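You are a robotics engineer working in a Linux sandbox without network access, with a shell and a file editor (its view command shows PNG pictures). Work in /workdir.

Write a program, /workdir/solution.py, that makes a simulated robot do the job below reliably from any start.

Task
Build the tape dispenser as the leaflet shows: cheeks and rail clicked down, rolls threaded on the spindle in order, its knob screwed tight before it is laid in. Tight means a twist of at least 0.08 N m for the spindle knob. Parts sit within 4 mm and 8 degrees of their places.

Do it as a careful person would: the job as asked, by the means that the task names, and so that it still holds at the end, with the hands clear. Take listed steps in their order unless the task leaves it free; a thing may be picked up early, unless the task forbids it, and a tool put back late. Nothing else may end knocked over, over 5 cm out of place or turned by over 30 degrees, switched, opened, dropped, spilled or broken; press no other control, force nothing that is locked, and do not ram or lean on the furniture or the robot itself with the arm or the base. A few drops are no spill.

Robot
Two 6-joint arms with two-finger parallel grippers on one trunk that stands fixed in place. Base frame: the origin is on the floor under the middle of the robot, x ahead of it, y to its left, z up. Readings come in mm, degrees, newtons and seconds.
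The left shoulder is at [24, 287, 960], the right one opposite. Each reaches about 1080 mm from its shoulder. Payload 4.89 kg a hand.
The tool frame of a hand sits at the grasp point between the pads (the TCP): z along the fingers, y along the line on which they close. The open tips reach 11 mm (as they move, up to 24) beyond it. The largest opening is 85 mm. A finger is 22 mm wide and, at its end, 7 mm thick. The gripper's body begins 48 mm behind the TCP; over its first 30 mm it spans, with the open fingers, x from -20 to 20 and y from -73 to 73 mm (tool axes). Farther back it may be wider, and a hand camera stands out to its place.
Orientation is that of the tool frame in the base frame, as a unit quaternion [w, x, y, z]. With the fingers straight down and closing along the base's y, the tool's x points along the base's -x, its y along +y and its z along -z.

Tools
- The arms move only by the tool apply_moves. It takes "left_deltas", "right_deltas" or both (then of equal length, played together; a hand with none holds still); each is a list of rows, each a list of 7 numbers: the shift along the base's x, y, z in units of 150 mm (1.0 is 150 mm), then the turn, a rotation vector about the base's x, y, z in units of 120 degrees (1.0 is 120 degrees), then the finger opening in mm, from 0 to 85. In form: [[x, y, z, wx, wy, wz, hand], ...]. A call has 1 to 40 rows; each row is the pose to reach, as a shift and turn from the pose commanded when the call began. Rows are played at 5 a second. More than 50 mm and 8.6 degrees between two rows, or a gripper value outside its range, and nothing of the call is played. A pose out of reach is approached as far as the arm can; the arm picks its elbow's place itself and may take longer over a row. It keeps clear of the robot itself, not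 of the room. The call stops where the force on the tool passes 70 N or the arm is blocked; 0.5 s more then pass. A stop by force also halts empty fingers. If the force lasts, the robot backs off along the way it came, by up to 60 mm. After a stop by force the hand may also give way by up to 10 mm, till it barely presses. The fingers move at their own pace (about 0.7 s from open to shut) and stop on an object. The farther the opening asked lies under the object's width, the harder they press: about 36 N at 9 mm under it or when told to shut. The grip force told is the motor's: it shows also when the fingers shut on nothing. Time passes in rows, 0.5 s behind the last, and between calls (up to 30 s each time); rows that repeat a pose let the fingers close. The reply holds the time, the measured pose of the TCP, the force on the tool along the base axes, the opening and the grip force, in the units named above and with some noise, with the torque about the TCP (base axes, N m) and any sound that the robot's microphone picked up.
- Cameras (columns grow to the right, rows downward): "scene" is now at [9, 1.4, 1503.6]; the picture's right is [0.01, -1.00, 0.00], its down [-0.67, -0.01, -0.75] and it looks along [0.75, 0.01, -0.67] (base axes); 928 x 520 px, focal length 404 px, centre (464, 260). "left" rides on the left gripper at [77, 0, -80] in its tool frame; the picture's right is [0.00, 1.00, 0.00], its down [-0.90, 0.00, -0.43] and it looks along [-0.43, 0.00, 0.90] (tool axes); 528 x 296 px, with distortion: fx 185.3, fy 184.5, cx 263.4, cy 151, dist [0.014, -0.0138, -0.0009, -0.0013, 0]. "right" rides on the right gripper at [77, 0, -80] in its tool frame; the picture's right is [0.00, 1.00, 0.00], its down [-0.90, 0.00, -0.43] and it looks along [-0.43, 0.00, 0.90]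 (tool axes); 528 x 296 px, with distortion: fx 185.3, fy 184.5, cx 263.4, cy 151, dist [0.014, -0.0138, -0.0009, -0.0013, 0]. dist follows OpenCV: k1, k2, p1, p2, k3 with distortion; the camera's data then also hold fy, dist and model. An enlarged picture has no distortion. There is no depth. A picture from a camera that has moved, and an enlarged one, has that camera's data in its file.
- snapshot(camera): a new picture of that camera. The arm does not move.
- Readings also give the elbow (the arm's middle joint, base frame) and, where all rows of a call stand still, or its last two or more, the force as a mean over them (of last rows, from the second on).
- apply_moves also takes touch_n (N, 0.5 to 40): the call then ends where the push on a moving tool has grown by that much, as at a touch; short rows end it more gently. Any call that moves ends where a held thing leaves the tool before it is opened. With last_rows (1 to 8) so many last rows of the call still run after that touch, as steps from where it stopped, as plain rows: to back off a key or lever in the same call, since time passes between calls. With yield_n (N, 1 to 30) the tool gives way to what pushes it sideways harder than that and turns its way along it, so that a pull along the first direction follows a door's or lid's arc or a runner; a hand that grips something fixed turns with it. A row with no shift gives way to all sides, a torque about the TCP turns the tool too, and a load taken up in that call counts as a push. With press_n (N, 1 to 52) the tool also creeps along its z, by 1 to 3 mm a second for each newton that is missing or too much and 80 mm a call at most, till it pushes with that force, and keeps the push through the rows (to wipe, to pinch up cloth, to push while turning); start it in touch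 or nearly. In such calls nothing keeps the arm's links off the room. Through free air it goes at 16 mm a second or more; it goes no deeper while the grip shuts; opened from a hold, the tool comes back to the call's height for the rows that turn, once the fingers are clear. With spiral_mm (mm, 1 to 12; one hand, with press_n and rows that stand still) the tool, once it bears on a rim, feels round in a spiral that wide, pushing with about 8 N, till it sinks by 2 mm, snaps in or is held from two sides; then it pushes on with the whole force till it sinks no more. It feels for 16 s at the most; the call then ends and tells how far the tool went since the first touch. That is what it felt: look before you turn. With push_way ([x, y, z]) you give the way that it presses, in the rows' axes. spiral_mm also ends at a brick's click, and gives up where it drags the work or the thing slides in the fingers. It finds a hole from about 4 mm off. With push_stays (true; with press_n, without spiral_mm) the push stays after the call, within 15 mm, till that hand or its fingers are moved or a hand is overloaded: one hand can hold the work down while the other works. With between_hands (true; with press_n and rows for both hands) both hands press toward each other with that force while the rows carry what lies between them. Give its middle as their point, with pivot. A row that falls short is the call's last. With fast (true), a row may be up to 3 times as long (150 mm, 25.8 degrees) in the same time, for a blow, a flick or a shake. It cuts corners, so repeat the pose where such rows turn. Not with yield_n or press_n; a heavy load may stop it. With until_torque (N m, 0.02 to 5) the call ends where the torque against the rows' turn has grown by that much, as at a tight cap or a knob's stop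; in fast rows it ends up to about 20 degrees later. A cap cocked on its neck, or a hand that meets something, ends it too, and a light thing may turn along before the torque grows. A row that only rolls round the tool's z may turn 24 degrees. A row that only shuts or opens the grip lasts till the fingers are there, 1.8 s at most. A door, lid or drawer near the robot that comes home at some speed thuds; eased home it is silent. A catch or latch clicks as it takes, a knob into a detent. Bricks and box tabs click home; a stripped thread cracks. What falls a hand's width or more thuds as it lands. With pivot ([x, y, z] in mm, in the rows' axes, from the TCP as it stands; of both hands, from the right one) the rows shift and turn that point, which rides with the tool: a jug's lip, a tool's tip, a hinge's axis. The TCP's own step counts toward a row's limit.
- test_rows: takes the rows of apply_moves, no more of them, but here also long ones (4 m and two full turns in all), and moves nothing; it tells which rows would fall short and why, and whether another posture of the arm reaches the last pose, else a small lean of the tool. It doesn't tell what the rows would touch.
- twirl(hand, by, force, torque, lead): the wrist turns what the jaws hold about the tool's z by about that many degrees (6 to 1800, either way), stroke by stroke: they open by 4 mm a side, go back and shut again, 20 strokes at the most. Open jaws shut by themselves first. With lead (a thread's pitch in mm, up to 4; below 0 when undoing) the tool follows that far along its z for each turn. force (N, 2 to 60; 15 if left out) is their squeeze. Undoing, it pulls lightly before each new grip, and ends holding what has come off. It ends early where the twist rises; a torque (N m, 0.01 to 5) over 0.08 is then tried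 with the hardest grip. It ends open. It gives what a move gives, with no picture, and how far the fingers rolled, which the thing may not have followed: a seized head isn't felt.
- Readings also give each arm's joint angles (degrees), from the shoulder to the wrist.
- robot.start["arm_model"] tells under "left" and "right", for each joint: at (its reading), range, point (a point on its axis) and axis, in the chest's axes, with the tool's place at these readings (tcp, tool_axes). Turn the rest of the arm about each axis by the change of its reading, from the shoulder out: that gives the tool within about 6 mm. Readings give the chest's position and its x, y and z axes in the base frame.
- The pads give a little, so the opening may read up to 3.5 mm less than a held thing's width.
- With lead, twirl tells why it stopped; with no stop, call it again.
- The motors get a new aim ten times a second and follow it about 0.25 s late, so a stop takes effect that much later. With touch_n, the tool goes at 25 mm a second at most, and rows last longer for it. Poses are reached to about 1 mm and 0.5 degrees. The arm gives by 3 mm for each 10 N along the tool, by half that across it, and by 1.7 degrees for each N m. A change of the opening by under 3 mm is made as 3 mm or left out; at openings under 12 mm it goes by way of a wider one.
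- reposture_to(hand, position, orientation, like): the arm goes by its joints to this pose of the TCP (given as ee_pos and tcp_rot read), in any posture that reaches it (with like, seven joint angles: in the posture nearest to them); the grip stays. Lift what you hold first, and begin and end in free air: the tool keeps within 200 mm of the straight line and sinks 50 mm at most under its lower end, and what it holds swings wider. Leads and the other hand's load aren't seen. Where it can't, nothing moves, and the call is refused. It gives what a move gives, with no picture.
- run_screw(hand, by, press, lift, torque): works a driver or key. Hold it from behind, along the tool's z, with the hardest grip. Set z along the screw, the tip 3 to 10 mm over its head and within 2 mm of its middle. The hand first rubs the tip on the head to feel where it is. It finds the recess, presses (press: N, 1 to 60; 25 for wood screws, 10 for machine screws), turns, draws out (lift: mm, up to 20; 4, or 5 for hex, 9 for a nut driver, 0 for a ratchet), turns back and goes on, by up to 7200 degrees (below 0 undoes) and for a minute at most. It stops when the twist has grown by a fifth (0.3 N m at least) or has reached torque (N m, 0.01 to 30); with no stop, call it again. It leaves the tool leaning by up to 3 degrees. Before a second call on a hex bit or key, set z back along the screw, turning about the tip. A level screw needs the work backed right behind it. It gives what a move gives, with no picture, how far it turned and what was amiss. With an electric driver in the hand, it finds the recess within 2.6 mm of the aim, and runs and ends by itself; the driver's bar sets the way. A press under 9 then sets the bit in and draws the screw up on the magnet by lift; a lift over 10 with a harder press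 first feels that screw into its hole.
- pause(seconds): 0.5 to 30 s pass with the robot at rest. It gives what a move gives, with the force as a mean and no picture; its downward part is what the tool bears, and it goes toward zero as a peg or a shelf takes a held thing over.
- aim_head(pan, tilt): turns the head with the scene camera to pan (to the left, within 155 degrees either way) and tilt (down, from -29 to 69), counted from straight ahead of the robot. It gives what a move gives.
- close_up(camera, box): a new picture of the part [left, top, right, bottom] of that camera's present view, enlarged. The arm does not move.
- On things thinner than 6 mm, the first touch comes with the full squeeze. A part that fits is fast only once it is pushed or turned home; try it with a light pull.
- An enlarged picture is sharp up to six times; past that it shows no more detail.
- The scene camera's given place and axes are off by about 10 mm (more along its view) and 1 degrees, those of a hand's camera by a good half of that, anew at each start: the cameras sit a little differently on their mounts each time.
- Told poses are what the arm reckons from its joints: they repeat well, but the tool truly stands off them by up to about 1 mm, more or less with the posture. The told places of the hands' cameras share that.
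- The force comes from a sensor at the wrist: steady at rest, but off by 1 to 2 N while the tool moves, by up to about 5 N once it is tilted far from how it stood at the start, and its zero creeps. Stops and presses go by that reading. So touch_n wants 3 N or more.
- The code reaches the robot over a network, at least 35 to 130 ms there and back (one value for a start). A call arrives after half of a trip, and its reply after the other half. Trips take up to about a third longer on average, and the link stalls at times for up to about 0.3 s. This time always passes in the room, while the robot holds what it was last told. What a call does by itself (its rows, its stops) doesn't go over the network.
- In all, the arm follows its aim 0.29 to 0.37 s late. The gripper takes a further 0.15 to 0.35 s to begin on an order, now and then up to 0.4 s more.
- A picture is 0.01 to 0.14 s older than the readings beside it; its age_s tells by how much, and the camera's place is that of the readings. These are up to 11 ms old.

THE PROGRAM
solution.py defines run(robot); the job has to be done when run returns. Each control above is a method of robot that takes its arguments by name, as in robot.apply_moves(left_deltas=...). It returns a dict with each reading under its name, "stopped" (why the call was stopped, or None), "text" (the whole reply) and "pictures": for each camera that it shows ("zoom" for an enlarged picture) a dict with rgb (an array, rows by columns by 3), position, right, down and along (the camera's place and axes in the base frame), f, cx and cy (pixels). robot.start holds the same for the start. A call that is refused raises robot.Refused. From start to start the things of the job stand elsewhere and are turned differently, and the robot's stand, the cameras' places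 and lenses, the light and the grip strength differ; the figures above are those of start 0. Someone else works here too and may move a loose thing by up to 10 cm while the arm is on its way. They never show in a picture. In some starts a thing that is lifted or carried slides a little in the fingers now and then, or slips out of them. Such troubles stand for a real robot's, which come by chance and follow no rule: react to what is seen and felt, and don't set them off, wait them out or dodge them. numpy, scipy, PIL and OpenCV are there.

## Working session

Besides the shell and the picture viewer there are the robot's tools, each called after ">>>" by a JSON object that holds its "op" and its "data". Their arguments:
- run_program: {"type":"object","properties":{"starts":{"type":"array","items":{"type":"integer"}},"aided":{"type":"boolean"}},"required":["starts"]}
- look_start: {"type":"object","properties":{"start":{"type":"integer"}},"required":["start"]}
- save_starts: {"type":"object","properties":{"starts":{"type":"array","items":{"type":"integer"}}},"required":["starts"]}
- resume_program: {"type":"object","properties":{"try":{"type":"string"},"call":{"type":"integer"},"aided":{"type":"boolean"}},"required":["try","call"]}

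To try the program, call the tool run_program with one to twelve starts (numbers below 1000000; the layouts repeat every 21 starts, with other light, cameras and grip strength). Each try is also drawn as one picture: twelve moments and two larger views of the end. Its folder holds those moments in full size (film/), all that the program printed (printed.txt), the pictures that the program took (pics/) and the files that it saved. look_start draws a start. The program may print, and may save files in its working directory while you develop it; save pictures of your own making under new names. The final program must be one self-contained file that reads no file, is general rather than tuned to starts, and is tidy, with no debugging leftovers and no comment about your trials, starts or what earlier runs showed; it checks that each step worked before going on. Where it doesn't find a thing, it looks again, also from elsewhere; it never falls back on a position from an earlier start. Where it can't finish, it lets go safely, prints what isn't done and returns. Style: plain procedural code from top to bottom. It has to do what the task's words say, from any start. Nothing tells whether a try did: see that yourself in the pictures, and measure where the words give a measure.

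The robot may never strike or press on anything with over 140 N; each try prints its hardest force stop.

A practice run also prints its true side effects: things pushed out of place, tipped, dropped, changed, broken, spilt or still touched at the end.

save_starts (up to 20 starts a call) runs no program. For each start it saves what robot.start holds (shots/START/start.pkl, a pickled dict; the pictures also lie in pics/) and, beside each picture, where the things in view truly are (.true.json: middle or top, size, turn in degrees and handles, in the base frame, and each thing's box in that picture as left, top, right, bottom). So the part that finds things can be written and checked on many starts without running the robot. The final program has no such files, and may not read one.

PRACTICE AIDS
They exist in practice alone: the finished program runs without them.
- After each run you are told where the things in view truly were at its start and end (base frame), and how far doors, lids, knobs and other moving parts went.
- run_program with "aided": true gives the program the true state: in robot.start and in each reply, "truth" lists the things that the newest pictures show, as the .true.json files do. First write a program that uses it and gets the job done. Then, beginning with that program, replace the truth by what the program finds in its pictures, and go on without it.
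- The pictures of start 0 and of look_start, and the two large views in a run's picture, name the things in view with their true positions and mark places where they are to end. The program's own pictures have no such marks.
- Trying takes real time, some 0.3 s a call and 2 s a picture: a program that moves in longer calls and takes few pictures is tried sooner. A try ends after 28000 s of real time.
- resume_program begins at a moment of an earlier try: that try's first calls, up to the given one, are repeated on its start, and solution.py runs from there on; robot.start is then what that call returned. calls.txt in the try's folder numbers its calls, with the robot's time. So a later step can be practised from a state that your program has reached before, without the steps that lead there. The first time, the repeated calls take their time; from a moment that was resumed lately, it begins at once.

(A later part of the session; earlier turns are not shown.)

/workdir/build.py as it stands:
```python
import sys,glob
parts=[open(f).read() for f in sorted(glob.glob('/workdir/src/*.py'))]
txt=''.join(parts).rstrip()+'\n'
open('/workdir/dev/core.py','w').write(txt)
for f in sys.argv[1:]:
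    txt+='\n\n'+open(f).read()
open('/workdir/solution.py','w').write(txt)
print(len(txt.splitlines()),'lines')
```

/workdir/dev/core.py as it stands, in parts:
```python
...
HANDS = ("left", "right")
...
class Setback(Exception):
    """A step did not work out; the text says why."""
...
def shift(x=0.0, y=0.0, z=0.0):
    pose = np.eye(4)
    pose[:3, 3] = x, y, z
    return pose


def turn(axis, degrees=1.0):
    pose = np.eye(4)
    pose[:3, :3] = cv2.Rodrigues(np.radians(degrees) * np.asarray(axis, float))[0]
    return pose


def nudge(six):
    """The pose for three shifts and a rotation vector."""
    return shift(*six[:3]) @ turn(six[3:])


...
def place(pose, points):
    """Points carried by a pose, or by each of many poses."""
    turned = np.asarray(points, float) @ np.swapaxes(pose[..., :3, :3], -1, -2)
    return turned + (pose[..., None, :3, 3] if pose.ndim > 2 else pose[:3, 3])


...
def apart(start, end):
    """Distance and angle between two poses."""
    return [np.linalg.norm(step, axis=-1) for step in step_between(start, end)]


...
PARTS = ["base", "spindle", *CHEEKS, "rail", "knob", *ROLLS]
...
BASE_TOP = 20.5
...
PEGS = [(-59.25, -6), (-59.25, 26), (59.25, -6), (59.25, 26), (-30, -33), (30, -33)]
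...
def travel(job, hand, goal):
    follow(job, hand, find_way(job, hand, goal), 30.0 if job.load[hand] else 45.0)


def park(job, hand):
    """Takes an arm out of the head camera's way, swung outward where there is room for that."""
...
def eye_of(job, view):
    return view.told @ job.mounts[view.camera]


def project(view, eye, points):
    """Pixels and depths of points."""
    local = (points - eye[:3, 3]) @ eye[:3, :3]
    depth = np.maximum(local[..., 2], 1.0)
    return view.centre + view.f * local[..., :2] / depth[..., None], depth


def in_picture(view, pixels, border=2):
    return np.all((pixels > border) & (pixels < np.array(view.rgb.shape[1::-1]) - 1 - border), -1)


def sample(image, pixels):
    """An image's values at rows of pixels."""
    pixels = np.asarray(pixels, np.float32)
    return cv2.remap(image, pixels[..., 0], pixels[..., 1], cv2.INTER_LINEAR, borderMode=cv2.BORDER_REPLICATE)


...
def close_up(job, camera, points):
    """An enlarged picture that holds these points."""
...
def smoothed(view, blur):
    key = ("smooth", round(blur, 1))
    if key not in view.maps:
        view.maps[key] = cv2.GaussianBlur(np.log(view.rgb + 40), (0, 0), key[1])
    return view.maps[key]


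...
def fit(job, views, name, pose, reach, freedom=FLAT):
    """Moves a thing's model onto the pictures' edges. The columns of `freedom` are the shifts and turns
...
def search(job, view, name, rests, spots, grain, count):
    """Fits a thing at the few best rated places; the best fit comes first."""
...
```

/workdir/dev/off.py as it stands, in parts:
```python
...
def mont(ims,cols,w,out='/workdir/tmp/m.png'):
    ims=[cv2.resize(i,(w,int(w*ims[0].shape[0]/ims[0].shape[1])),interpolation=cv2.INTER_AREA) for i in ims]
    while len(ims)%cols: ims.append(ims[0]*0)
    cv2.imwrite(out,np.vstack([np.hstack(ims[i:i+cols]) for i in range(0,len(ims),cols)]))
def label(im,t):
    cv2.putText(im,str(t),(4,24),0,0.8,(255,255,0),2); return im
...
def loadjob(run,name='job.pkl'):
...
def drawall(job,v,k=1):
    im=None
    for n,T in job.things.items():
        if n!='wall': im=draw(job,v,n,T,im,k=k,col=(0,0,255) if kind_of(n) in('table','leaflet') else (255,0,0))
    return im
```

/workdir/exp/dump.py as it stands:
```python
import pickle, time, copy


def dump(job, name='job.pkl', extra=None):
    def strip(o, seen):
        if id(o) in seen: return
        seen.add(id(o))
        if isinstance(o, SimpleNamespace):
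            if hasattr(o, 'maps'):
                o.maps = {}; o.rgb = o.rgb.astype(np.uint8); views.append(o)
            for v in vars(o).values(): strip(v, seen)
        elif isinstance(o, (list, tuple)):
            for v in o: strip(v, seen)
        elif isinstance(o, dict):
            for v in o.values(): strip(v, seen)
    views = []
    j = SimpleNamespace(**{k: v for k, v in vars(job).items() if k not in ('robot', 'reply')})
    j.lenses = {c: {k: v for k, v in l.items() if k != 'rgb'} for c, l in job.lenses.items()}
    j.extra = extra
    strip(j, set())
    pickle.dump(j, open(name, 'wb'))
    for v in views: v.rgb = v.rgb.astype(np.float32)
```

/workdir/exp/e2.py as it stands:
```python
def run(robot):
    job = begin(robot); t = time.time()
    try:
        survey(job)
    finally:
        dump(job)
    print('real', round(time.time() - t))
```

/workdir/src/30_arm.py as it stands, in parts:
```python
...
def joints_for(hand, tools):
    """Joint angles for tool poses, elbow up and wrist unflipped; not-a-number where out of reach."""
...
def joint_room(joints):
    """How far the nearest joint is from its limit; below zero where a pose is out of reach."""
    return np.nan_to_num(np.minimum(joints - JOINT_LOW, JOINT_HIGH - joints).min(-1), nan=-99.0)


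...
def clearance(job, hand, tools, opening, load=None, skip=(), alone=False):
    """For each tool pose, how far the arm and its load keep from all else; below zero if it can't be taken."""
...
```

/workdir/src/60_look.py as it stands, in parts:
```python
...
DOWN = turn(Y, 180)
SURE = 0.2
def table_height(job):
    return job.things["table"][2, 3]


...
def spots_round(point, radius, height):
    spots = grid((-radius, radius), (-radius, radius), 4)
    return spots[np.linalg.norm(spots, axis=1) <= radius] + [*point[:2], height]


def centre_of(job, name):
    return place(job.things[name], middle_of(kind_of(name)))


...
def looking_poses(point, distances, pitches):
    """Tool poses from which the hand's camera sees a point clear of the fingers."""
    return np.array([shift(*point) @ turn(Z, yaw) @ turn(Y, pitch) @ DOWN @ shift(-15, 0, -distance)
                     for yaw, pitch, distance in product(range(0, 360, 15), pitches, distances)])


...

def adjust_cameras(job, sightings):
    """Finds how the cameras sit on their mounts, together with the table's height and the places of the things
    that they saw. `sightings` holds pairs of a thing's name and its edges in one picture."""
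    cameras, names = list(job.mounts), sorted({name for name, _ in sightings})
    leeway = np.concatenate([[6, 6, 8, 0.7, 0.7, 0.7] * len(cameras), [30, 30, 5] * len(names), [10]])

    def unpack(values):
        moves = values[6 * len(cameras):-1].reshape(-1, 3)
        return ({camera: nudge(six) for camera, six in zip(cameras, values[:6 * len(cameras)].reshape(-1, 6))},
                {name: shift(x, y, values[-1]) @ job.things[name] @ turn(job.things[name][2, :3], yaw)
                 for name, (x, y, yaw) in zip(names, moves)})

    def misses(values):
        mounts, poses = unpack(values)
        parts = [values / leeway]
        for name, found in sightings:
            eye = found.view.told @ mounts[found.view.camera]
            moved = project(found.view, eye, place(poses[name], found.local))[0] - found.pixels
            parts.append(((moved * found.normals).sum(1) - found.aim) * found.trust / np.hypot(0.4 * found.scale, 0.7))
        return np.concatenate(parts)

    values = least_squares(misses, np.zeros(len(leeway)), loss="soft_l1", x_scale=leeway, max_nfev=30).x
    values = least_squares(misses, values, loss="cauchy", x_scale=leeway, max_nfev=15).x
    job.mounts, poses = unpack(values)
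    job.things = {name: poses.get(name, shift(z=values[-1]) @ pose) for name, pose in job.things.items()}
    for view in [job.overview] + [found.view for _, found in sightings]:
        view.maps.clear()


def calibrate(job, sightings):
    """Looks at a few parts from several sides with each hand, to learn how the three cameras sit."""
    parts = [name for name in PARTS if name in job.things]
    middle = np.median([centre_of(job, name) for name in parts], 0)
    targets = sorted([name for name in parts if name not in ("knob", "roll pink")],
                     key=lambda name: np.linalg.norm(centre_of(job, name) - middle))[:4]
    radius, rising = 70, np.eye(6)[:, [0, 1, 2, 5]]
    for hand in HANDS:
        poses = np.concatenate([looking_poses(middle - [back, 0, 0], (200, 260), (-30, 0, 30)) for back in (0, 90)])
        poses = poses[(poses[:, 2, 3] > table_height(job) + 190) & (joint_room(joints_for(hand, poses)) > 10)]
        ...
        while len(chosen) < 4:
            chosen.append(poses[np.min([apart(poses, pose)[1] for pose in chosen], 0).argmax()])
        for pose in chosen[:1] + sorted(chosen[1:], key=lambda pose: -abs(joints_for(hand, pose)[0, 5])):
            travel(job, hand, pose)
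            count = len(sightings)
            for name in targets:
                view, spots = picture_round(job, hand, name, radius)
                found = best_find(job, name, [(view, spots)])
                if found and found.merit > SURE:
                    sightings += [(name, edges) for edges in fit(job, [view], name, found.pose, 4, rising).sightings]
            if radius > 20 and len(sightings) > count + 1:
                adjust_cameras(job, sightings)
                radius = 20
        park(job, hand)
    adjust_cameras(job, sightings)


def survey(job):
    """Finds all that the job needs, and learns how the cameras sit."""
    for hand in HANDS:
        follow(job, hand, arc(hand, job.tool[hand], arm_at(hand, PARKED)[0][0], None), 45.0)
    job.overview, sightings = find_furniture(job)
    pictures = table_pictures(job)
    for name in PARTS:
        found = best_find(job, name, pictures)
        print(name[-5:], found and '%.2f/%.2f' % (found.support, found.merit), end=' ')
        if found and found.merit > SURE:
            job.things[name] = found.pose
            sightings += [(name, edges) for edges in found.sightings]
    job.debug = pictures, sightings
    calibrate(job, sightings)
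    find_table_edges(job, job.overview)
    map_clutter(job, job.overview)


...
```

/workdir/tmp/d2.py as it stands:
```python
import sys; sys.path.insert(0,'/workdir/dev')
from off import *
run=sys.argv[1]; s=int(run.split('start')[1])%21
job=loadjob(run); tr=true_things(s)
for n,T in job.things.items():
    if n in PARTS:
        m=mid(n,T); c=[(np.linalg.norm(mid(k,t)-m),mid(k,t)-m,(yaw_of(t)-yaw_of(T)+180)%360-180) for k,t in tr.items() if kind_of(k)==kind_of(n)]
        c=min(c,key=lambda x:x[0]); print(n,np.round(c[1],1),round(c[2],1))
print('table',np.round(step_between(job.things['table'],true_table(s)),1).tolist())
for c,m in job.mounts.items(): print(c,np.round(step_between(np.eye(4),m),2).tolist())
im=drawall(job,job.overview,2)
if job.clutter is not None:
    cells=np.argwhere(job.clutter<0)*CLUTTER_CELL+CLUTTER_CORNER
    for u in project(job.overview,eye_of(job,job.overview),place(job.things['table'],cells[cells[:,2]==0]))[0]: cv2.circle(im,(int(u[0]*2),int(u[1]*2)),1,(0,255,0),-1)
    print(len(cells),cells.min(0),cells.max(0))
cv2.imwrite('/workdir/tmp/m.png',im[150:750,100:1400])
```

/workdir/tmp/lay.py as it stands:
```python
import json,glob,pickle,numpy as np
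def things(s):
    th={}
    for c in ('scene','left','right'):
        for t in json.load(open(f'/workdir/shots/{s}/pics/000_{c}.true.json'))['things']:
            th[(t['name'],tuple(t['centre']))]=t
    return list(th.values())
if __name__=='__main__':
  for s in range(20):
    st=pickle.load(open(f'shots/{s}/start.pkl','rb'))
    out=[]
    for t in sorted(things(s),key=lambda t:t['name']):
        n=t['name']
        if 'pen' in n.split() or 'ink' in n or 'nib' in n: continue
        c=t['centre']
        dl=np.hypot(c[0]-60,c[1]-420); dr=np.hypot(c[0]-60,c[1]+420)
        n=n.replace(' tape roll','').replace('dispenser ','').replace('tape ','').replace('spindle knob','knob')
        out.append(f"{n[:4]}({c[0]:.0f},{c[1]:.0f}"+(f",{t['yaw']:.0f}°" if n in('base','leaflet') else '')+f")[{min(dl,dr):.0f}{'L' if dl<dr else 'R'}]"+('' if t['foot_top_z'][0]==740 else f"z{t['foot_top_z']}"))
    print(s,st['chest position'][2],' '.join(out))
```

View /workdir/tmp/m.png

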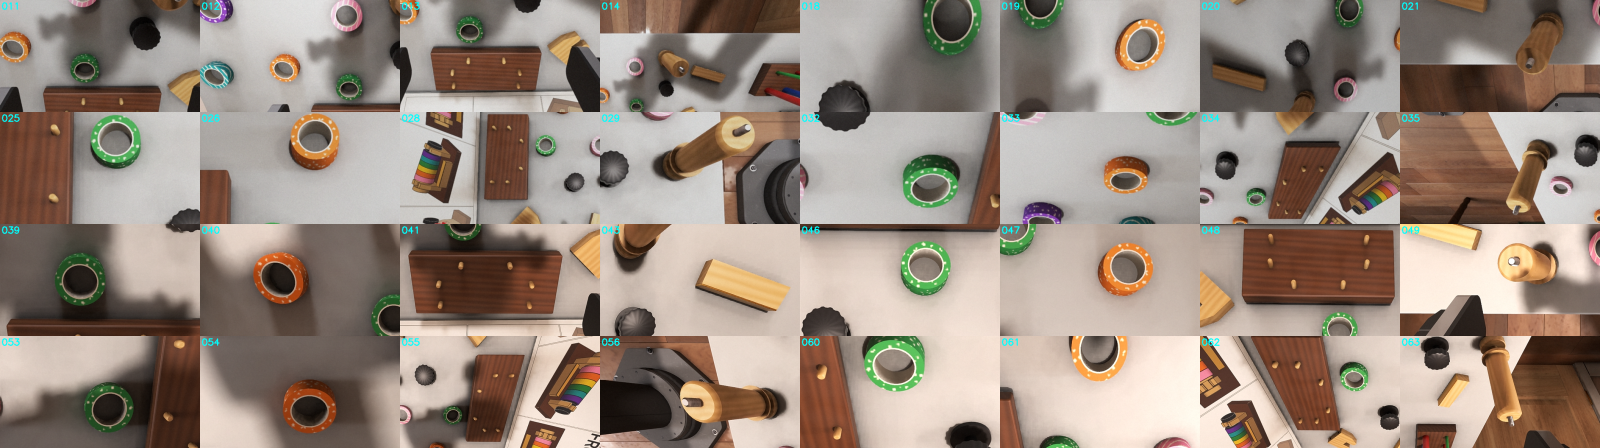

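```bash
cd /workdir && python - <<'E'
p='src/60_look.py'; s=open(p).read()
a=s.index("def adjust_cameras"); b=s.index("def survey")
s=s[:a]+'''def find_again(job, name, view, radius, twist):
    """Looks for a thing near its known place, turned by at most `twist`; None if it isn't there."""
    pose, middle = job.things[name], centre_of(job, name) * [1, 1, 0]
    rests = [turn(Z, yaw) @ shift(*-middle) @ pose for yaw in np.arange(-twist, twist + 1, 5)]
    finds = search(job, view, name, rests, spots_round(middle, radius, 0), 4, 3)
    return finds[0] if finds and finds[0].merit > SURE else None


def right_way_round(job, views, pose):
    """The base's outline suits two poses; in the true one the pale pegs show against its dark top."""
    pegs, paleness = np.array([(x, y, BASE_TOP + z) for x, y in PEGS for z in (5, 8)]), []
    for way in (pose, pose @ turn(Z, 180)):
        paleness.append(sum(sample(smoothed(view, 0.7), project(view, eye_of(job, view), place(way, pegs))[0][None]).sum()
                            for view in views))
    return pose @ turn(Z, 180 * np.argmax(paleness))


def adjust_cameras(job, sightings, widths):
    """Finds how the cameras sit on their mounts, together with the table's height and the places of the things
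    that they saw. `sightings` holds pairs of a thing's name and its edges in one picture; a sighting that
    misses by more than the width of a round counts for little in that round."""
    cameras, names = list(job.mounts), sorted({name for name, _ in sightings})
    leeway = np.concatenate([[6, 6, 8, 0.7, 0.7, 0.7] * len(cameras), [30, 30, 5] * len(names), [10]])

    def unpack(values):
        moves = values[6 * len(cameras):-1].reshape(-1, 3)
        return ({camera: job.mounts[camera] @ nudge(six) for camera, six in zip(cameras, values[:18].reshape(-1, 6))},
                {name: shift(x, y, values[-1]) @ job.things[name] @ turn(job.things[name][2, :3], yaw)
                 for name, (x, y, yaw) in zip(names, moves)})

    def misses(values):
        mounts, poses = unpack(values)
        parts = []
        for name, found in sightings:
            eye = found.view.told @ mounts[found.view.camera]
            moved = project(found.view, eye, place(poses[name], found.local))[0] - found.pixels
            parts.append(((moved * found.normals).sum(1) - found.aim) * found.trust / np.hypot(found.scale, 1.7))
        return parts

    def weighted(values, weights):
        return np.concatenate([values / leeway] + [weight * miss for weight, miss in zip(weights, misses(values))])

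    values = np.zeros(len(leeway))
    for width in widths:
        weights = [np.sqrt(200 / len(miss)) / (1 + np.mean(miss ** 2) / width ** 2) for miss in misses(values)]
        values = least_squares(weighted, values, loss="soft_l1", x_scale=leeway, max_nfev=8, args=[weights]).x
    job.mounts, poses = unpack(values)
    job.things = {name: poses.get(name, shift(z=values[-1]) @ pose) for name, pose in job.things.items()}
    for view in [job.overview] + [found.view for _, found in sightings]:
        view.maps.clear()


def calibrate(job, sightings):
    """Looks at a few parts from several sides with each hand, to learn how the three cameras sit."""
    parts = [name for name in PARTS if name in job.things]
    middle = np.median([centre_of(job, name) for name in parts], 0)
    targets = sorted([name for name in parts if name not in ("knob", "roll pink")],
                     key=lambda name: np.linalg.norm(centre_of(job, name) - middle))[:4]
    views, radius = [], 70
    for hand in HANDS:
        poses = np.concatenate([looking_poses(middle - [back, 0, 0], (200, 260), (-30, 0, 30)) for back in (0, 90)])
        poses = poses[(poses[:, 2, 3] > table_height(job) + 190) & (joint_room(joints_for(hand, poses)) > 10)]
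        poses = poses[clearance(job, hand, poses, 85) > 60]
        if len(poses) < 4:
            raise Setback(f"the {hand} hand finds no places to look from")
        chosen = [poses[apart(poses, DOWN)[1].argmin()]]
        while len(chosen) < 4:
            chosen.append(poses[np.min([apart(poses, pose)[1] for pose in chosen], 0).argmax()])
        for pose in chosen[:1] + sorted(chosen[1:], key=lambda pose: -abs(joints_for(hand, pose)[0, 5])):
            travel(job, hand, pose)
            views.append(close_up(job, hand, np.array([centre_of(job, name) + radius * way
                                                       for name in targets for way in (X, -X, Y, -Y)])))
        park(job, hand)
    job.views = views
    solve_cameras(job, views, sightings)


def solve_cameras(job, views, sightings):
    rising = np.eye(6)[:, [0, 1, 2, 5]]
    for radius, widths in ((60, (12, 6, 3, 1.5, 0.7)), (8, (1.5, 0.7, 0.4))):
        close = []
        for view, name in product(views, [name for name in PARTS if name in job.things]):
            if in_picture(view, project(view, eye_of(job, view), centre_of(job, name))[0], 20):
                found = find_again(job, name, view, radius, 0)
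                close += [(name, edges) for edges in fit(job, [view], name, found.pose, 4, rising).sightings] if found else []
        print(len(close))
        adjust_cameras(job, sightings + close, widths)


'''+s[b:]
s=s.replace("""        if found and found.merit > SURE:
            job.things[name] = found.pose
            sightings += [(name, edges) for edges in found.sightings]
    job.debug""","""        if found and found.merit > SURE:
            if name == "base":
                view = found.sightings[0].view
                found = fit(job, [view], name, right_way_round(job, [view], found.pose), 3)
            job.things[name] = found.pose
            sightings += [(name, edges) for edges in found.sightings]
    job.debug""")
s=s.replace("    calibrate(job, sightings)\n","    job.before = dict(job.things)\n    calibrate(job, sightings)\n")
open(p,'w').write(s)
E
python build.py exp/dump.py exp/e2.py
```

```text
1093 lines
```

>>> {"op": "run_program", "data": {"starts": [17]}}

```text
start 17: the program ran to its end; ended at 107 s after 27 calls; force stops 0; side effects: none; picture: runs/016_start17/film.png
truly, at the start (base frame, mm): dispenser base middle [950.0, -40.0, 755.0], turned -90.0 degrees; tape spindle middle [720.0, 10.0, 809.0], turned 49.0 degrees; pink tape roll middle [742.0, -67.0, 747.0], turned -150.0 degrees; orange tape roll middle [828.0, -170.0, 747.0], turned 134.0 degrees; yellow tape roll middle [955.0, -291.0, 747.0], turned -109.0 degrees; green tape roll middle [866.0, -67.0, 747.0], turned -85.0 degrees; teal tape roll middle [841.0, -285.0, 747.0], turned 69.0 degrees; purple tape roll middle [729.0, -253.0, 747.0], turned -87.0 degrees; dispenser cheek middle [904.0, 107.0, 747.0], turned 126.0 degrees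; dispenser cheek middle [925.0, 216.0, 747.0], turned 73.0 degrees; tape rail middle [763.0, 130.0, 747.0], turned 74.0 degrees; spindle knob middle [802.0, 18.0, 756.0], turned 25.0 degrees; green ink cartridge middle [755.0, 300.0, 775.0], turned 180.0 degrees; red pen barrel middle [805.0, 300.0, 805.0], turned 180.0 degrees; red ink cartridge middle [755.0, 350.0, 775.0], turned 180.0 degrees; blue pen barrel middle [805.0, 350.0, 805.0], turned 180.0 degrees
truly, at the end (base frame, mm): dispenser base middle [950.0, -40.0, 755.0], turned -90.0 degrees; tape spindle middle [720.0, 10.0, 809.0], turned 49.0 degrees; pink tape roll middle [742.0, -67.0, 747.0], turned -150.0 degrees; orange tape roll middle [828.0, -170.0, 747.0], turned 134.0 degrees; yellow tape roll middle [955.0, -291.0, 747.0], turned -109.0 degrees; green tape roll middle [866.0, -67.0, 747.0], turned -85.0 degrees; teal tape roll middle [841.0, -285.0, 747.0], turned 69.0 degrees; purple tape roll middle [729.0, -253.0, 747.0], turned -87.0 degrees; dispenser cheek middle [904.0, 107.0, 747.0], turned 126.0 degrees; dispenser cheek middle [925.0, 216.0, 747.0], turned 73.0 degrees; tape rail middle [763.0, 130.0, 747.0], turned 74.0 degrees; spindle knob middle [802.0, 18.0, 756.0], turned 25.0 degrees
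base 0.49/0.39 indle 0.53/0.47 k one 0.63/0.58 k two 0.62/0.55 rail 0.69/0.62 knob 0.26/0.12  pink 0.49/0.29 range 0.57/0.41 ellow 0.50/0.34 green 0.55/0.35  teal 0.53/0.33 urple 0.61/0.40 56
52
real 175
```

```bash
cd /workdir && python tmp/d2.py 016_start17; python - <<'E'
import sys; sys.path.insert(0,'/workdir/dev')
from off import *
job=loadjob('016_start17')
mont([drawall(job,v) for v in job.views],3,528)
print([round(v.f) for v in job.views])
E
```

```text
base [0.1 0.8 1.7] 0.2
spindle [-0.4  0.   1.7] 0.2
cheek one [-1.   0.5  1.7] -99.8
cheek two [-0.9  0.2  1.7] -100.3
rail [-0.6  0.2  1.7] -0.3
roll pink [-0.8 -0.2  1.7] 3.9
roll orange [-0.1  0.6  1.7] -0.6
roll yellow [0.2 0.5 1.7] -7.6
roll green [-0.2  0.7  1.7] -1.0
roll teal [0.7 0.6 1.7] -6.2
roll purple [-0.4  0.3  1.7] -0.2
table [[8.9, 61.8, 1.7], [0.0, 0.0, 0.4]]
scene [[9.86, -7.38, 11.76], [-0.08, 0.75, 0.17]]
left [[-2.49, -1.94, 12.73], [-0.11, 0.1, 0.19]]
right [[-2.85, 7.34, 11.43], [0.41, 0.09, -0.19]]
17234 [-240. -572.    0.] [ 96. 572. 120.]
[243, 325, 308, 378, 262, 250, 271, 317]
```

View /workdir/tmp/m.png

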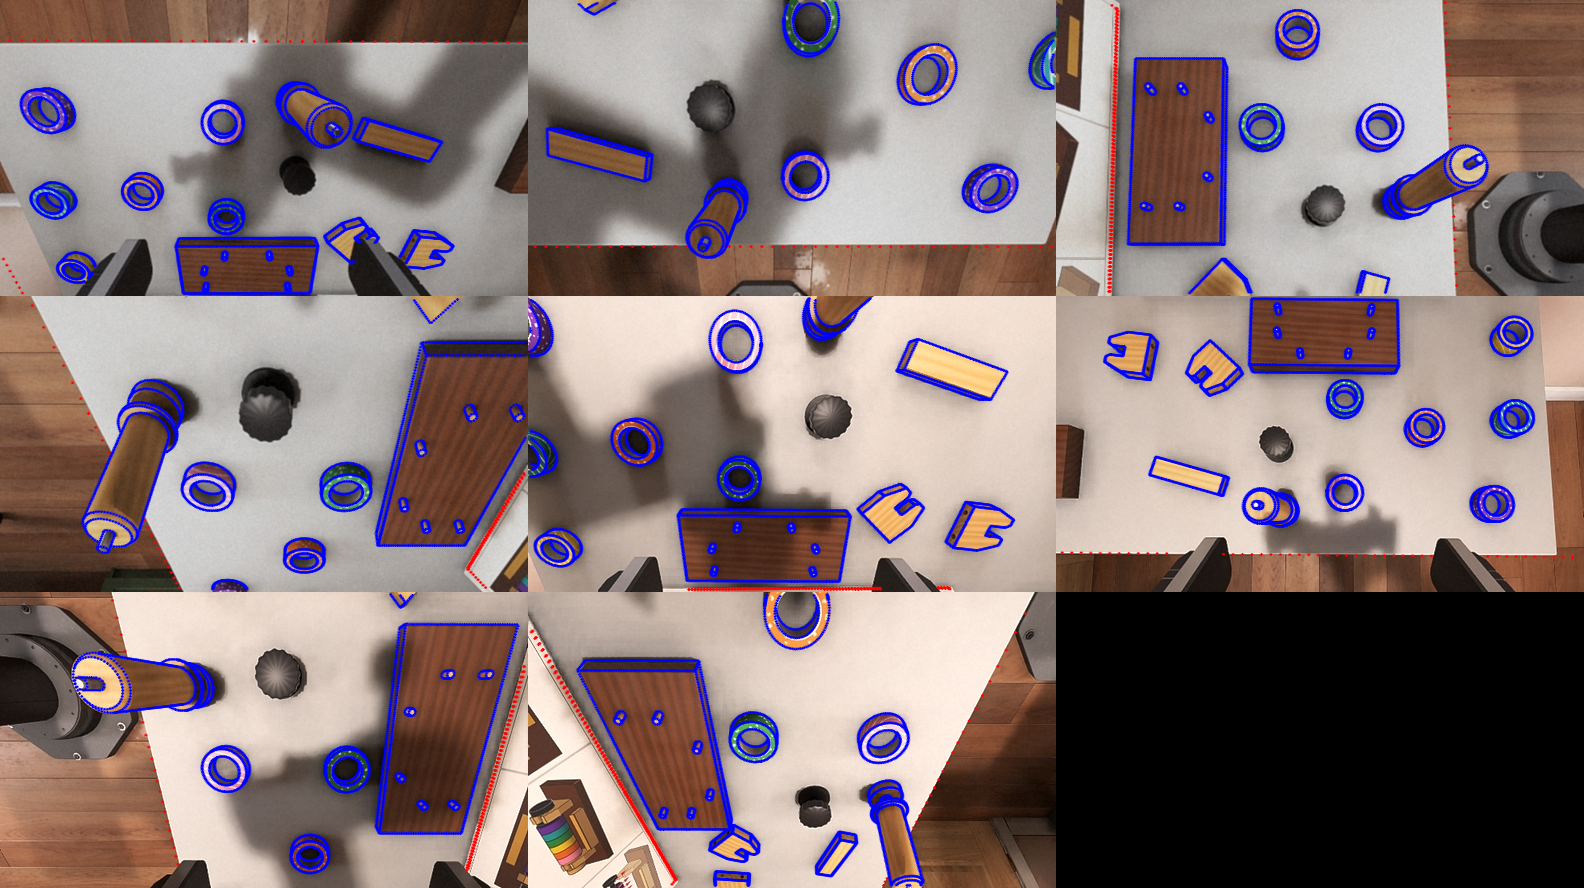

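>>> {"op": "run_program", "data": {"starts": [0,1,2,12,13,19]}}

```text
start 0: the program ran to its end; ended at 103 s after 26 calls; force stops 0; side effects: none; picture: runs/017_start0/film.png
truly, at the start (base frame, mm): dispenser base middle [968.0, 4.0, 755.0], turned -85.0 degrees; tape spindle middle [859.0, 18.0, 809.0], turned -135.0 degrees; pink tape roll middle [912.0, -177.0, 747.0], turned 11.0 degrees; orange tape roll middle [845.0, -69.0, 747.0], turned -108.0 degrees; yellow tape roll middle [940.0, -280.0, 747.0], turned 46.0 degrees; green tape roll middle [759.0, -73.0, 747.0], turned 88.0 degrees; teal tape roll middle [731.0, -243.0, 747.0], turned 18.0 degrees; purple tape roll middle [773.0, -157.0, 747.0], turned -5.0 degrees; dispenser cheek middle [823.0, 139.0, 747.0], turned 111.0 degrees; dispenser cheek middle [770.0, 38.0, 747.0], turned -143.0 degrees; tape rail middle [966.0, 326.0, 747.0], turned 169.0 degrees; spindle knob middle [730.0, 123.0, 756.0], turned -52.0 degrees; green ink cartridge middle [755.0, 350.0, 775.0], turned -180.0 degrees; red pen barrel middle [805.0, 350.0, 805.0], turned 180.0 degrees; red ink cartridge middle [755.0, 400.0, 775.0], turned -180.0 degrees; blue pen barrel middle [805.0, 400.0, 805.0], turned 180.0 degrees
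truly, at the end (base frame, mm): dispenser base middle [968.0, 4.0, 755.0], turned -85.0 degrees; tape spindle middle [859.0, 18.0, 809.0], turned -135.0 degrees; pink tape roll middle [912.0, -177.0, 747.0], turned 11.0 degrees; orange tape roll middle [845.0, -69.0, 747.0], turned -108.0 degrees; yellow tape roll middle [940.0, -280.0, 747.0], turned 46.0 degrees; green tape roll middle [759.0, -73.0, 747.0], turned 88.0 degrees; teal tape roll middle [731.0, -243.0, 747.0], turned 18.0 degrees; purple tape roll middle [773.0, -157.0, 747.0], turned -5.0 degrees; dispenser cheek middle [823.0, 139.0, 747.0], turned 111.0 degrees; dispenser cheek middle [770.0, 38.0, 747.0], turned -143.0 degrees; tape rail middle [966.0, 326.0, 747.0], turned 169.0 degrees; spindle knob middle [730.0, 123.0, 756.0], turned -52.0 degrees
base 0.42/0.31 indle 0.54/0.41 k one 0.54/0.49 k two 0.52/0.46 rail 0.71/0.63 knob 0.54/0.40  pink 0.55/0.32 range 0.64/0.45 ellow 0.60/0.40 green 0.64/0.38  teal 0.60/0.34 urple 0.68/0.43 51
54
real 548

start 1: the program ran to its end; ended at 104 s after 27 calls; force stops 0; side effects: none; picture: runs/017_start1/film.png
truly, at the start (base frame, mm): dispenser base middle [803.0, -88.0, 755.0], turned -177.0 degrees; tape spindle middle [669.0, 133.0, 809.0], turned 91.0 degrees; pink tape roll middle [1075.0, -371.0, 747.0], turned 62.0 degrees; orange tape roll middle [722.0, 12.0, 747.0], turned 148.0 degrees; yellow tape roll middle [913.0, -206.0, 747.0], turned 4.0 degrees; green tape roll middle [748.0, -208.0, 747.0], turned -80.0 degrees; teal tape roll middle [838.0, -247.0, 747.0], turned -91.0 degrees; purple tape roll middle [745.0, -295.0, 747.0], turned -4.0 degrees; dispenser cheek middle [815.0, 131.0, 747.0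], turned 132.0 degrees; dispenser cheek middle [922.0, 21.0, 747.0], turned -141.0 degrees; tape rail middle [735.0, 133.0, 747.0], turned 100.0 degrees; spindle knob middle [797.0, 51.0, 756.0], turned 112.0 degrees; green ink cartridge middle [705.0, 250.0, 775.0], turned -180.0 degrees; red pen barrel middle [755.0, 250.0, 805.0], turned 180.0 degrees; red ink cartridge middle [705.0, 300.0, 775.0], turned -180.0 degrees; blue pen barrel middle [755.0, 300.0, 805.0], turned 180.0 degrees
truly, at the end (base frame, mm): dispenser base middle [803.0, -88.0, 755.0], turned -177.0 degrees; tape spindle middle [669.0, 133.0, 809.0], turned 91.0 degrees; pink tape roll middle [1075.0, -371.0, 747.0], turned 62.0 degrees; orange tape roll middle [722.0, 12.0, 747.0], turned 148.0 degrees; yellow tape roll middle [913.0, -206.0, 747.0], turned 4.0 degrees; green tape roll middle [748.0, -208.0, 747.0], turned -80.0 degrees; teal tape roll middle [838.0, -247.0, 747.0], turned -91.0 degrees; purple tape roll middle [745.0, -295.0, 747.0], turned -4.0 degrees; dispenser cheek middle [815.0, 131.0, 747.0], turned 132.0 degrees; dispenser cheek middle [922.0, 21.0, 747.0], turned -141.0 degrees; tape rail middle [735.0, 133.0, 747.0], turned 100.0 degrees; spindle knob middle [797.0, 51.0, 756.0], turned 112.0 degrees; blue ink cartridge middle [705.0, 350.0, 775.0], turned -180.0 degrees
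base 0.40/0.35 indle 0.45/0.34 k one 0.53/0.46 k two 0.51/0.44 rail 0.53/0.46 knob 0.54/0.42  pink 0.54/0.32 range 0.60/0.43 ellow 0.56/0.35 green 0.62/0.39  teal 0.58/0.35 urple 0.60/0.37 45
48
real 542

start 2: the program ran to its end; ended at 100 s after 27 calls; force stops 0; side effects: none; picture: runs/017_start2/film.png
truly, at the start (base frame, mm): dispenser base middle [845.0, -63.0, 755.0], turned 82.0 degrees; tape spindle middle [746.0, -85.0, 809.0], turned 82.0 degrees; pink tape roll middle [1002.0, -243.0, 747.0], turned 35.0 degrees; orange tape roll middle [735.0, 34.0, 747.0], turned -97.0 degrees; yellow tape roll middle [854.0, -236.0, 747.0], turned 73.0 degrees; green tape roll middle [686.0, 137.0, 747.0], turned 39.0 degrees; teal tape roll middle [750.0, -229.0, 747.0], turned 14.0 degrees; purple tape roll middle [672.0, -213.0, 747.0], turned -109.0 degrees; dispenser cheek middle [1044.0, 264.0, 747.0], turned 72.0 degrees; dispenser cheek middle [733.0, 256.0, 747.0], turned -1.0 degrees; tape rail middle [868.0, 183.0, 747.0], turned 109.0 degrees; spindle knob middle [744.0, -157.0, 756.0], turned 40.0 degrees; green ink cartridge middle [705.0, 350.0, 775.0], turned 180.0 degrees; red pen barrel middle [755.0, 350.0, 805.0], turned 180.0 degrees; red ink cartridge middle [705.0, 400.0, 775.0], turned 180.0 degrees; blue pen barrel middle [755.0, 400.0, 805.0], turned 180.0 degrees
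truly, at the end (base frame, mm): dispenser base middle [845.0, -63.0, 755.0], turned 82.0 degrees; tape spindle middle [746.0, -85.0, 809.0], turned 82.0 degrees; pink tape roll middle [1002.0, -243.0, 747.0], turned 35.0 degrees; orange tape roll middle [735.0, 34.0, 747.0], turned -97.0 degrees; yellow tape roll middle [854.0, -236.0, 747.0], turned 73.0 degrees; green tape roll middle [686.0, 137.0, 747.0], turned 39.0 degrees; teal tape roll middle [750.0, -229.0, 747.0], turned 14.0 degrees; purple tape roll middle [672.0, -213.0, 747.0], turned -109.0 degrees; dispenser cheek middle [1044.0, 264.0, 747.0], turned 72.0 degrees; dispenser cheek middle [733.0, 256.0, 747.0], turned -1.0 degrees; tape rail middle [868.0, 183.0, 747.0], turned 109.0 degrees; spindle knob middle [744.0, -157.0, 756.0], turned 40.0 degrees; green ink cartridge middle [705.0, 350.0, 775.0], turned 180.0 degrees
base 0.41/0.25 indle 0.48/0.37 k one 0.58/0.52 k two 0.55/0.48 rail 0.54/0.44 knob 0.44/0.33  pink 0.36/0.22 range 0.46/0.37 ellow 0.36/0.25 green 0.48/0.34  teal 0.40/0.24 urple 0.42/0.29 42
49
real 487

start 12: the program ran to its end; ended at 104 s after 26 calls; force stops 0; side effects: none; picture: runs/017_start12/film.png
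truly, at the start (base frame, mm): dispenser base middle [900.0, 60.0, 755.0], turned -90.0 degrees; tape spindle middle [793.0, 36.0, 809.0], turned 77.0 degrees; pink tape roll middle [825.0, -189.0, 747.0], turned 172.0 degrees; orange tape roll middle [788.0, 114.0, 747.0], turned -163.0 degrees; yellow tape roll middle [1071.0, -214.0, 747.0], turned -162.0 degrees; green tape roll middle [696.0, -143.0, 747.0], turned -128.0 degrees; teal tape roll middle [676.0, 52.0, 747.0], turned -20.0 degrees; purple tape roll middle [902.0, -119.0, 747.0], turned -9.0 degrees; dispenser cheek middle [798.0, -54.0, 747.0], turned 150.0 degrees; dispenser cheek middle [689.0, 305.0, 747.0], turned -58.0 degrees; tape rail middle [882.0, 228.0, 747.0], turned 8.0 degrees; spindle knob middle [759.0, 189.0, 756.0], turned 170.0 degrees; blue pen barrel middle [755.0, 450.0, 805.0], turned 180.0 degrees; red pen barrel middle [755.0, 400.0, 805.0], turned 180.0 degrees; green pen barrel middle [755.0, 500.0, 805.0], turned 180.0 degrees; red ink cartridge middle [705.0, 450.0, 775.0], turned 180.0 degrees
truly, at the end (base frame, mm): dispenser base middle [900.0, 60.0, 755.0], turned -90.0 degrees; tape spindle middle [793.0, 36.0, 809.0], turned 77.0 degrees; pink tape roll middle [825.0, -189.0, 747.0], turned 172.0 degrees; orange tape roll middle [788.0, 114.0, 747.0], turned -163.0 degrees; yellow tape roll middle [1071.0, -214.0, 747.0], turned -162.0 degrees; green tape roll middle [696.0, -143.0, 747.0], turned -128.0 degrees; teal tape roll middle [676.0, 52.0, 747.0], turned -20.0 degrees; purple tape roll middle [902.0, -119.0, 747.0], turned -9.0 degrees; dispenser cheek middle [798.0, -54.0, 747.0], turned 150.0 degrees; dispenser cheek middle [689.0, 305.0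, 747.0], turned -58.0 degrees; tape rail middle [882.0, 228.0, 747.0], turned 8.0 degrees; spindle knob middle [759.0, 189.0, 756.0], turned 170.0 degrees
base 0.47/0.32 indle 0.56/0.46 k one 0.58/0.55 k two 0.61/0.54 rail 0.47/0.40 knob 0.54/0.40  pink 0.51/0.32 range 0.60/0.44 ellow 0.57/0.40 green 0.63/0.42  teal 0.57/0.35 urple 0.63/0.39 44
45
real 546

start 13: the program ran to its end; ended at 105 s after 27 calls; force stops 0; side effects: none; picture: runs/017_start13/film.png
truly, at the start (base frame, mm): dispenser base middle [636.0, 66.0, 755.0], turned 46.0 degrees; tape spindle middle [450.0, 129.0, 809.0], turned 138.0 degrees; pink tape roll middle [517.0, -110.0, 747.0], turned -50.0 degrees; orange tape roll middle [366.0, -72.0, 747.0], turned 88.0 degrees; yellow tape roll middle [408.0, -140.0, 747.0], turned 48.0 degrees; green tape roll middle [320.0, -13.0, 747.0], turned -156.0 degrees; teal tape roll middle [536.0, -228.0, 747.0], turned 60.0 degrees; purple tape roll middle [788.0, 173.0, 747.0], turned -16.0 degrees; dispenser cheek middle [470.0, 37.0, 747.0], turned -145.0 degrees; dispenser cheek middle [571.0, 223.0, 747.0], turned 127.0 degrees; tape rail middle [670.0, 236.0, 747.0], turned 45.0 degrees; spindle knob middle [441.0, -42.0, 756.0], turned -135.0 degrees; red pen barrel middle [781.0, 350.0, 805.0], turned 135.0 degrees; leaflet middle [768.0, -97.0, 873.0], turned -135.0 degrees; blue pen barrel middle [817.0, 385.0, 805.0], turned 135.0 degrees; green ink cartridge middle [746.0, 385.0, 775.0], turned 135.0 degrees
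truly, at the end (base frame, mm): dispenser base middle [636.0, 66.0, 755.0], turned 46.0 degrees; tape spindle middle [450.0, 129.0, 809.0], turned 138.0 degrees; pink tape roll middle [517.0, -110.0, 747.0], turned -50.0 degrees; orange tape roll middle [366.0, -72.0, 747.0], turned 88.0 degrees; yellow tape roll middle [408.0, -140.0, 747.0], turned 48.0 degrees; green tape roll middle [320.0, -13.0, 747.0], turned -156.0 degrees; teal tape roll middle [536.0, -228.0, 747.0], turned 60.0 degrees; purple tape roll middle [788.0, 173.0, 747.0], turned -16.0 degrees; dispenser cheek middle [470.0, 37.0, 747.0], turned -145.0 degrees; dispenser cheek middle [571.0, 223.0, 747.0], turned 127.0 degrees; tape rail middle [670.0, 236.0, 747.0], turned 45.0 degrees; spindle knob middle [441.0, -42.0, 756.0], turned -135.0 degrees
base 0.45/0.30 indle 0.50/0.41 k one 0.48/0.40 k two 0.50/0.39 rail 0.52/0.44 knob 0.56/0.38  pink 0.42/0.30 range 0.45/0.32 ellow 0.38/0.32 green 0.48/0.36  teal 0.33/0.22 urple 0.46/0.30 58
58
real 541

start 19: the program ran to its end; ended at 108 s after 27 calls; force stops 0; side effects: none; picture: runs/017_start19/film.png
truly, at the start (base frame, mm): dispenser base middle [767.0, 10.0, 755.0], turned 36.0 degrees; tape spindle middle [628.0, -70.0, 809.0], turned 3.0 degrees; pink tape roll middle [524.0, -115.0, 747.0], turned -48.0 degrees; orange tape roll middle [404.0, -76.0, 747.0], turned -125.0 degrees; yellow tape roll middle [567.0, -225.0, 747.0], turned -136.0 degrees; green tape roll middle [482.0, -19.0, 747.0], turned -139.0 degrees; teal tape roll middle [597.0, 116.0, 747.0], turned -45.0 degrees; purple tape roll middle [622.0, -167.0, 747.0], turned -95.0 degrees; dispenser cheek middle [590.0, 14.0, 747.0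], turned -172.0 degrees; dispenser cheek middle [669.0, 193.0, 747.0], turned 142.0 degrees; tape rail middle [678.0, 88.0, 747.0], turned 66.0 degrees; spindle knob middle [560.0, -30.0, 756.0], turned 54.0 degrees; red pen barrel middle [852.0, 279.0, 805.0], turned 135.0 degrees; green ink cartridge middle [817.0, 315.0, 775.0], turned 135.0 degrees; blue pen barrel middle [887.0, 315.0, 805.0], turned 135.0 degrees; red ink cartridge middle [852.0, 350.0, 775.0], turned 135.0 degrees
truly, at the end (base frame, mm): dispenser base middle [767.0, 10.0, 755.0], turned 36.0 degrees; tape spindle middle [628.0, -70.0, 809.0], turned 3.0 degrees; pink tape roll middle [524.0, -115.0, 747.0], turned -48.0 degrees; orange tape roll middle [404.0, -76.0, 747.0], turned -125.0 degrees; yellow tape roll middle [567.0, -225.0, 747.0], turned -136.0 degrees; green tape roll middle [482.0, -19.0, 747.0], turned -139.0 degrees; teal tape roll middle [597.0, 116.0, 747.0], turned -45.0 degrees; purple tape roll middle [622.0, -167.0, 747.0], turned -95.0 degrees; dispenser cheek middle [590.0, 14.0, 747.0], turned -172.0 degrees; dispenser cheek middle [669.0, 193.0, 747.0], turned 142.0 degrees; tape rail middle [678.0, 88.0, 747.0], turned 66.0 degrees; spindle knob middle [560.0, -30.0, 756.0], turned 54.0 degrees
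base 0.50/0.37 indle 0.51/0.42 k one 0.59/0.52 k two 0.56/0.49 rail 0.64/0.57 knob 0.56/0.41  pink 0.50/0.26 range 0.54/0.42 ellow 0.54/0.45 green 0.54/0.39  teal 0.53/0.36 urple 0.57/0.41 65
65
real 519
```

```bash
cd /workdir && for s in 0 1 2 12 13 19; do echo "== $s"; python tmp/d2.py 017_start$s | awk '{printf "%s | ", $0} END {print ""}' | sed 's/  */ /g'; cp tmp/m.png tmp/o$s.png; done; python - <<'E'
import sys; sys.path.insert(0,'/workdir/dev')
from off import *
mont([label(cv2.imread(f'tmp/o{s}.png'),s) for s in (0,1,2,12,13,19)],2,800)
E
```

```text
== 0
base [-0. -1.1 0.4] -0.0 | spindle [-0.4 -1.2 0.4] -0.3 | cheek one [ 0.4 -1.8 0.4] -100.3 | cheek two [ 0.1 -1.4 0.4] -100.6 | rail [ 0. -2.9 0.4] 0.3 | knob [ 0.8 -1.3 0.4] -2.2 | roll pink [-0.5 -0.9 0.4] 4.4 | roll orange [ 0.1 -1.2 0.4] 4.5 | roll yellow [-1.2 0.3 0.4] 0.0 | roll green [-0.3 -0.8 0.4] 3.5 | roll teal [-0.7 0.5 0.4] 0.1 | roll purple [-0.2 -0.4 0.4] 3.7 | table [[8.9, -2.0, 0.4], [0.0, 0.0, -0.1]] | scene [[3.83, 3.4, -13.19], [-0.37, -0.83, -0.26]] | left [[-3.67, 2.2, -2.7], [-0.02, 0.8, -0.59]] | right [[3.58, -2.22, 1.54], [-0.08, 0.67, 0.06]] | 30684 [-240. 12. 0.] [272. 572. 120.] | 
== 1
base [0.5 0. 0.7] -0.7 | spindle [ 2.8 -0. 0.7] -0.8 | cheek one [ 1. -1.5 0.7] -100.8 | cheek two [-0.1 -2. 0.7] -100.9 | rail [ 1.3 -0.4 0.7] -0.4 | knob [ 1.3 -0.4 0.7] 15.8 | roll pink [-4.6 -1.9 0.7] -0.6 | roll orange [ 0.8 -0.2 0.7] 12.3 | roll yellow [-2.6 -0.7 0.7] -8.7 | roll green [-1.5 0.6 0.7] -4.7 | roll teal [-2.4 -0.3 0.7] -2.3 | roll purple [-2.3 1.3 0.7] -2.0 | table [[10.8, -1.7, 0.7], [0.0, 0.0, -0.6]] | scene [[4.2, 5.92, 1.36], [-0.49, 0.34, 0.83]] | left [[-1.94, 1.26, -11.47], [0.22, 0.52, -0.15]] | right [[-3.19, -2.87, -5.01], [0.09, 0.44, -0.78]] | 18150 [-240. 12. 0.] [264.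 572. 120.] | 
== 2
base [1.9 0.3 0.2] 0.2 | spindle [ 0.8 -0.2 0.2] -0.7 | cheek one [0.8 3. 0.2] -100.2 | cheek two [2. 3. 0.2] -99.8 | rail [2.4 2.6 0.2] -0.1 | knob [1. 0.3 0.2] -1.9 | roll pink [1.4 0.5 0.2] 0.1 | roll orange [0.6 1.1 0.2] 0.3 | roll yellow [1. 0.3 0.2] -10.8 | roll green [0. 1.3 0.2] -0.3 | roll teal [ 0.6 -0.5 0.2] 0.5 | roll purple [ 0.7 -0.2 0.2] 2.3 | table [[5.9, 132.4, 0.2], [0.0, 0.0, 0.0]] | scene [[-4.64, 2.14, -3.8], [0.61, -0.14, -0.19]] | left [[0.27, 4.43, 0.19], [-0.4, -0.44, 0.74]] | right [[-0.24, 7.3, -0.65], [-0.08, -0.3, -0.63]] | 16909 [-272. -548. 0.] [176. 572. 120.] | 
== 12
base [-0.4 0.1 2. ] -0.0 | spindle [0.2 0.4 2. ] 0.3 | cheek one [-0.3 0.4 2. ] -100.0 | cheek two [ 0.5 -0.9 2. ] -100.7 | rail [-0.9 -2.4 2. ] 0.2 | knob [ 0.6 -1. 2. ] -3.0 | roll pink [0.1 1. 2. ] -0.0 | roll orange [ 0. -0.3 2. ] -0.0 | roll yellow [-2.7 1.3 2. ] 0.1 | roll green [0.4 0.3 2. ] -0.1 | roll teal [ 0.7 -0.2 2. ] 0.1 | roll purple [-0.7 0.4 2. ] 3.4 | table [[7.5, -0.7, 2.0], [0.0, 0.0, 0.0]] | scene [[-1.25, 1.14, -5.88], [-0.08, 0.93, 0.93]] | left [[-4.31, 8.02, 6.09], [-0.39, -0.03, 0.26]] | right [[3.98, 2.89, -6.99], [0.21, 0.15, 0.3]] | 35521 [-248. 4. 0.] [272. 572. 120.] | 
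== 13
base [-0.1 -0.9 0.2] 0.5 | spindle [ 0.9 -0.4 0.2] 5.2 | cheek one [ 1. -0.5 0.2] -101.0 | cheek two [ 0.9 -0. 0.2] -100.7 | rail [ 1.6 -0.3 0.2] -0.7 | knob [-0.2 -0.4 0.2] -0.7 | roll pink [ 0.4 -0.1 0.2] 2.8 | roll orange [-0.1 0.4 0.2] 17.2 | roll yellow [-0.2 0.9 0.2] 0.4 | roll green [ 0.9 -0.1 0.2] 13.8 | roll teal [-1. 0.9 0.2] 0.7 | roll purple [ 0.3 -0.8 0.2] 0.4 | table [[7.3, -8.9, 0.2], [0.0, 0.0, -0.1]] | scene [[-5.88, -7.61, -6.84], [0.17, -1.51, 0.19]] | left [[6.38, 0.41, -0.2], [-0.39, -0.28, -0.55]] | right [[3.98, 0.72, 8.64], [0.2, 0.33, -0.24]] | 12429 [-272. 4. 0.] [ 8. 572. 120.] | 
== 19
base [ 0.4 -0.1 0.9] 0.4 | spindle [0. 0.1 0.9] -0.4 | cheek one [0.2 0.3 0.9] -100.6 | cheek two [-0.2 -1. 0.9] -99.9 | rail [0.2 0.3 0.9] 0.3 | knob [ 0.6 -0.6 0.9] 15.8 | roll pink [-0. 0. 0.9] 9.4 | roll orange [0.6 0.3 0.9] 10.6 | roll yellow [0.2 1.1 0.9] -2.7 | roll green [-0.2 0.4 0.9] 12.8 | roll teal [-0.5 -0. 0.9] 11.3 | roll purple [0.1 0.9 0.9] 12.4 | table [[7.5, -7.6, 0.9], [0.0, 0.0, -0.0]] | scene [[0.62, 3.61, 12.68], [0.11, -0.15, 0.57]] | left [[0.01, 0.13, -0.29], [-0.51, 0.42, -0.07]] | right [[-5.85, -0.39, -0.19], [-0.21, -0.19, -0.54]] | 8301 [-272. -548. 0.] [272. 572. 120.] | 
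```

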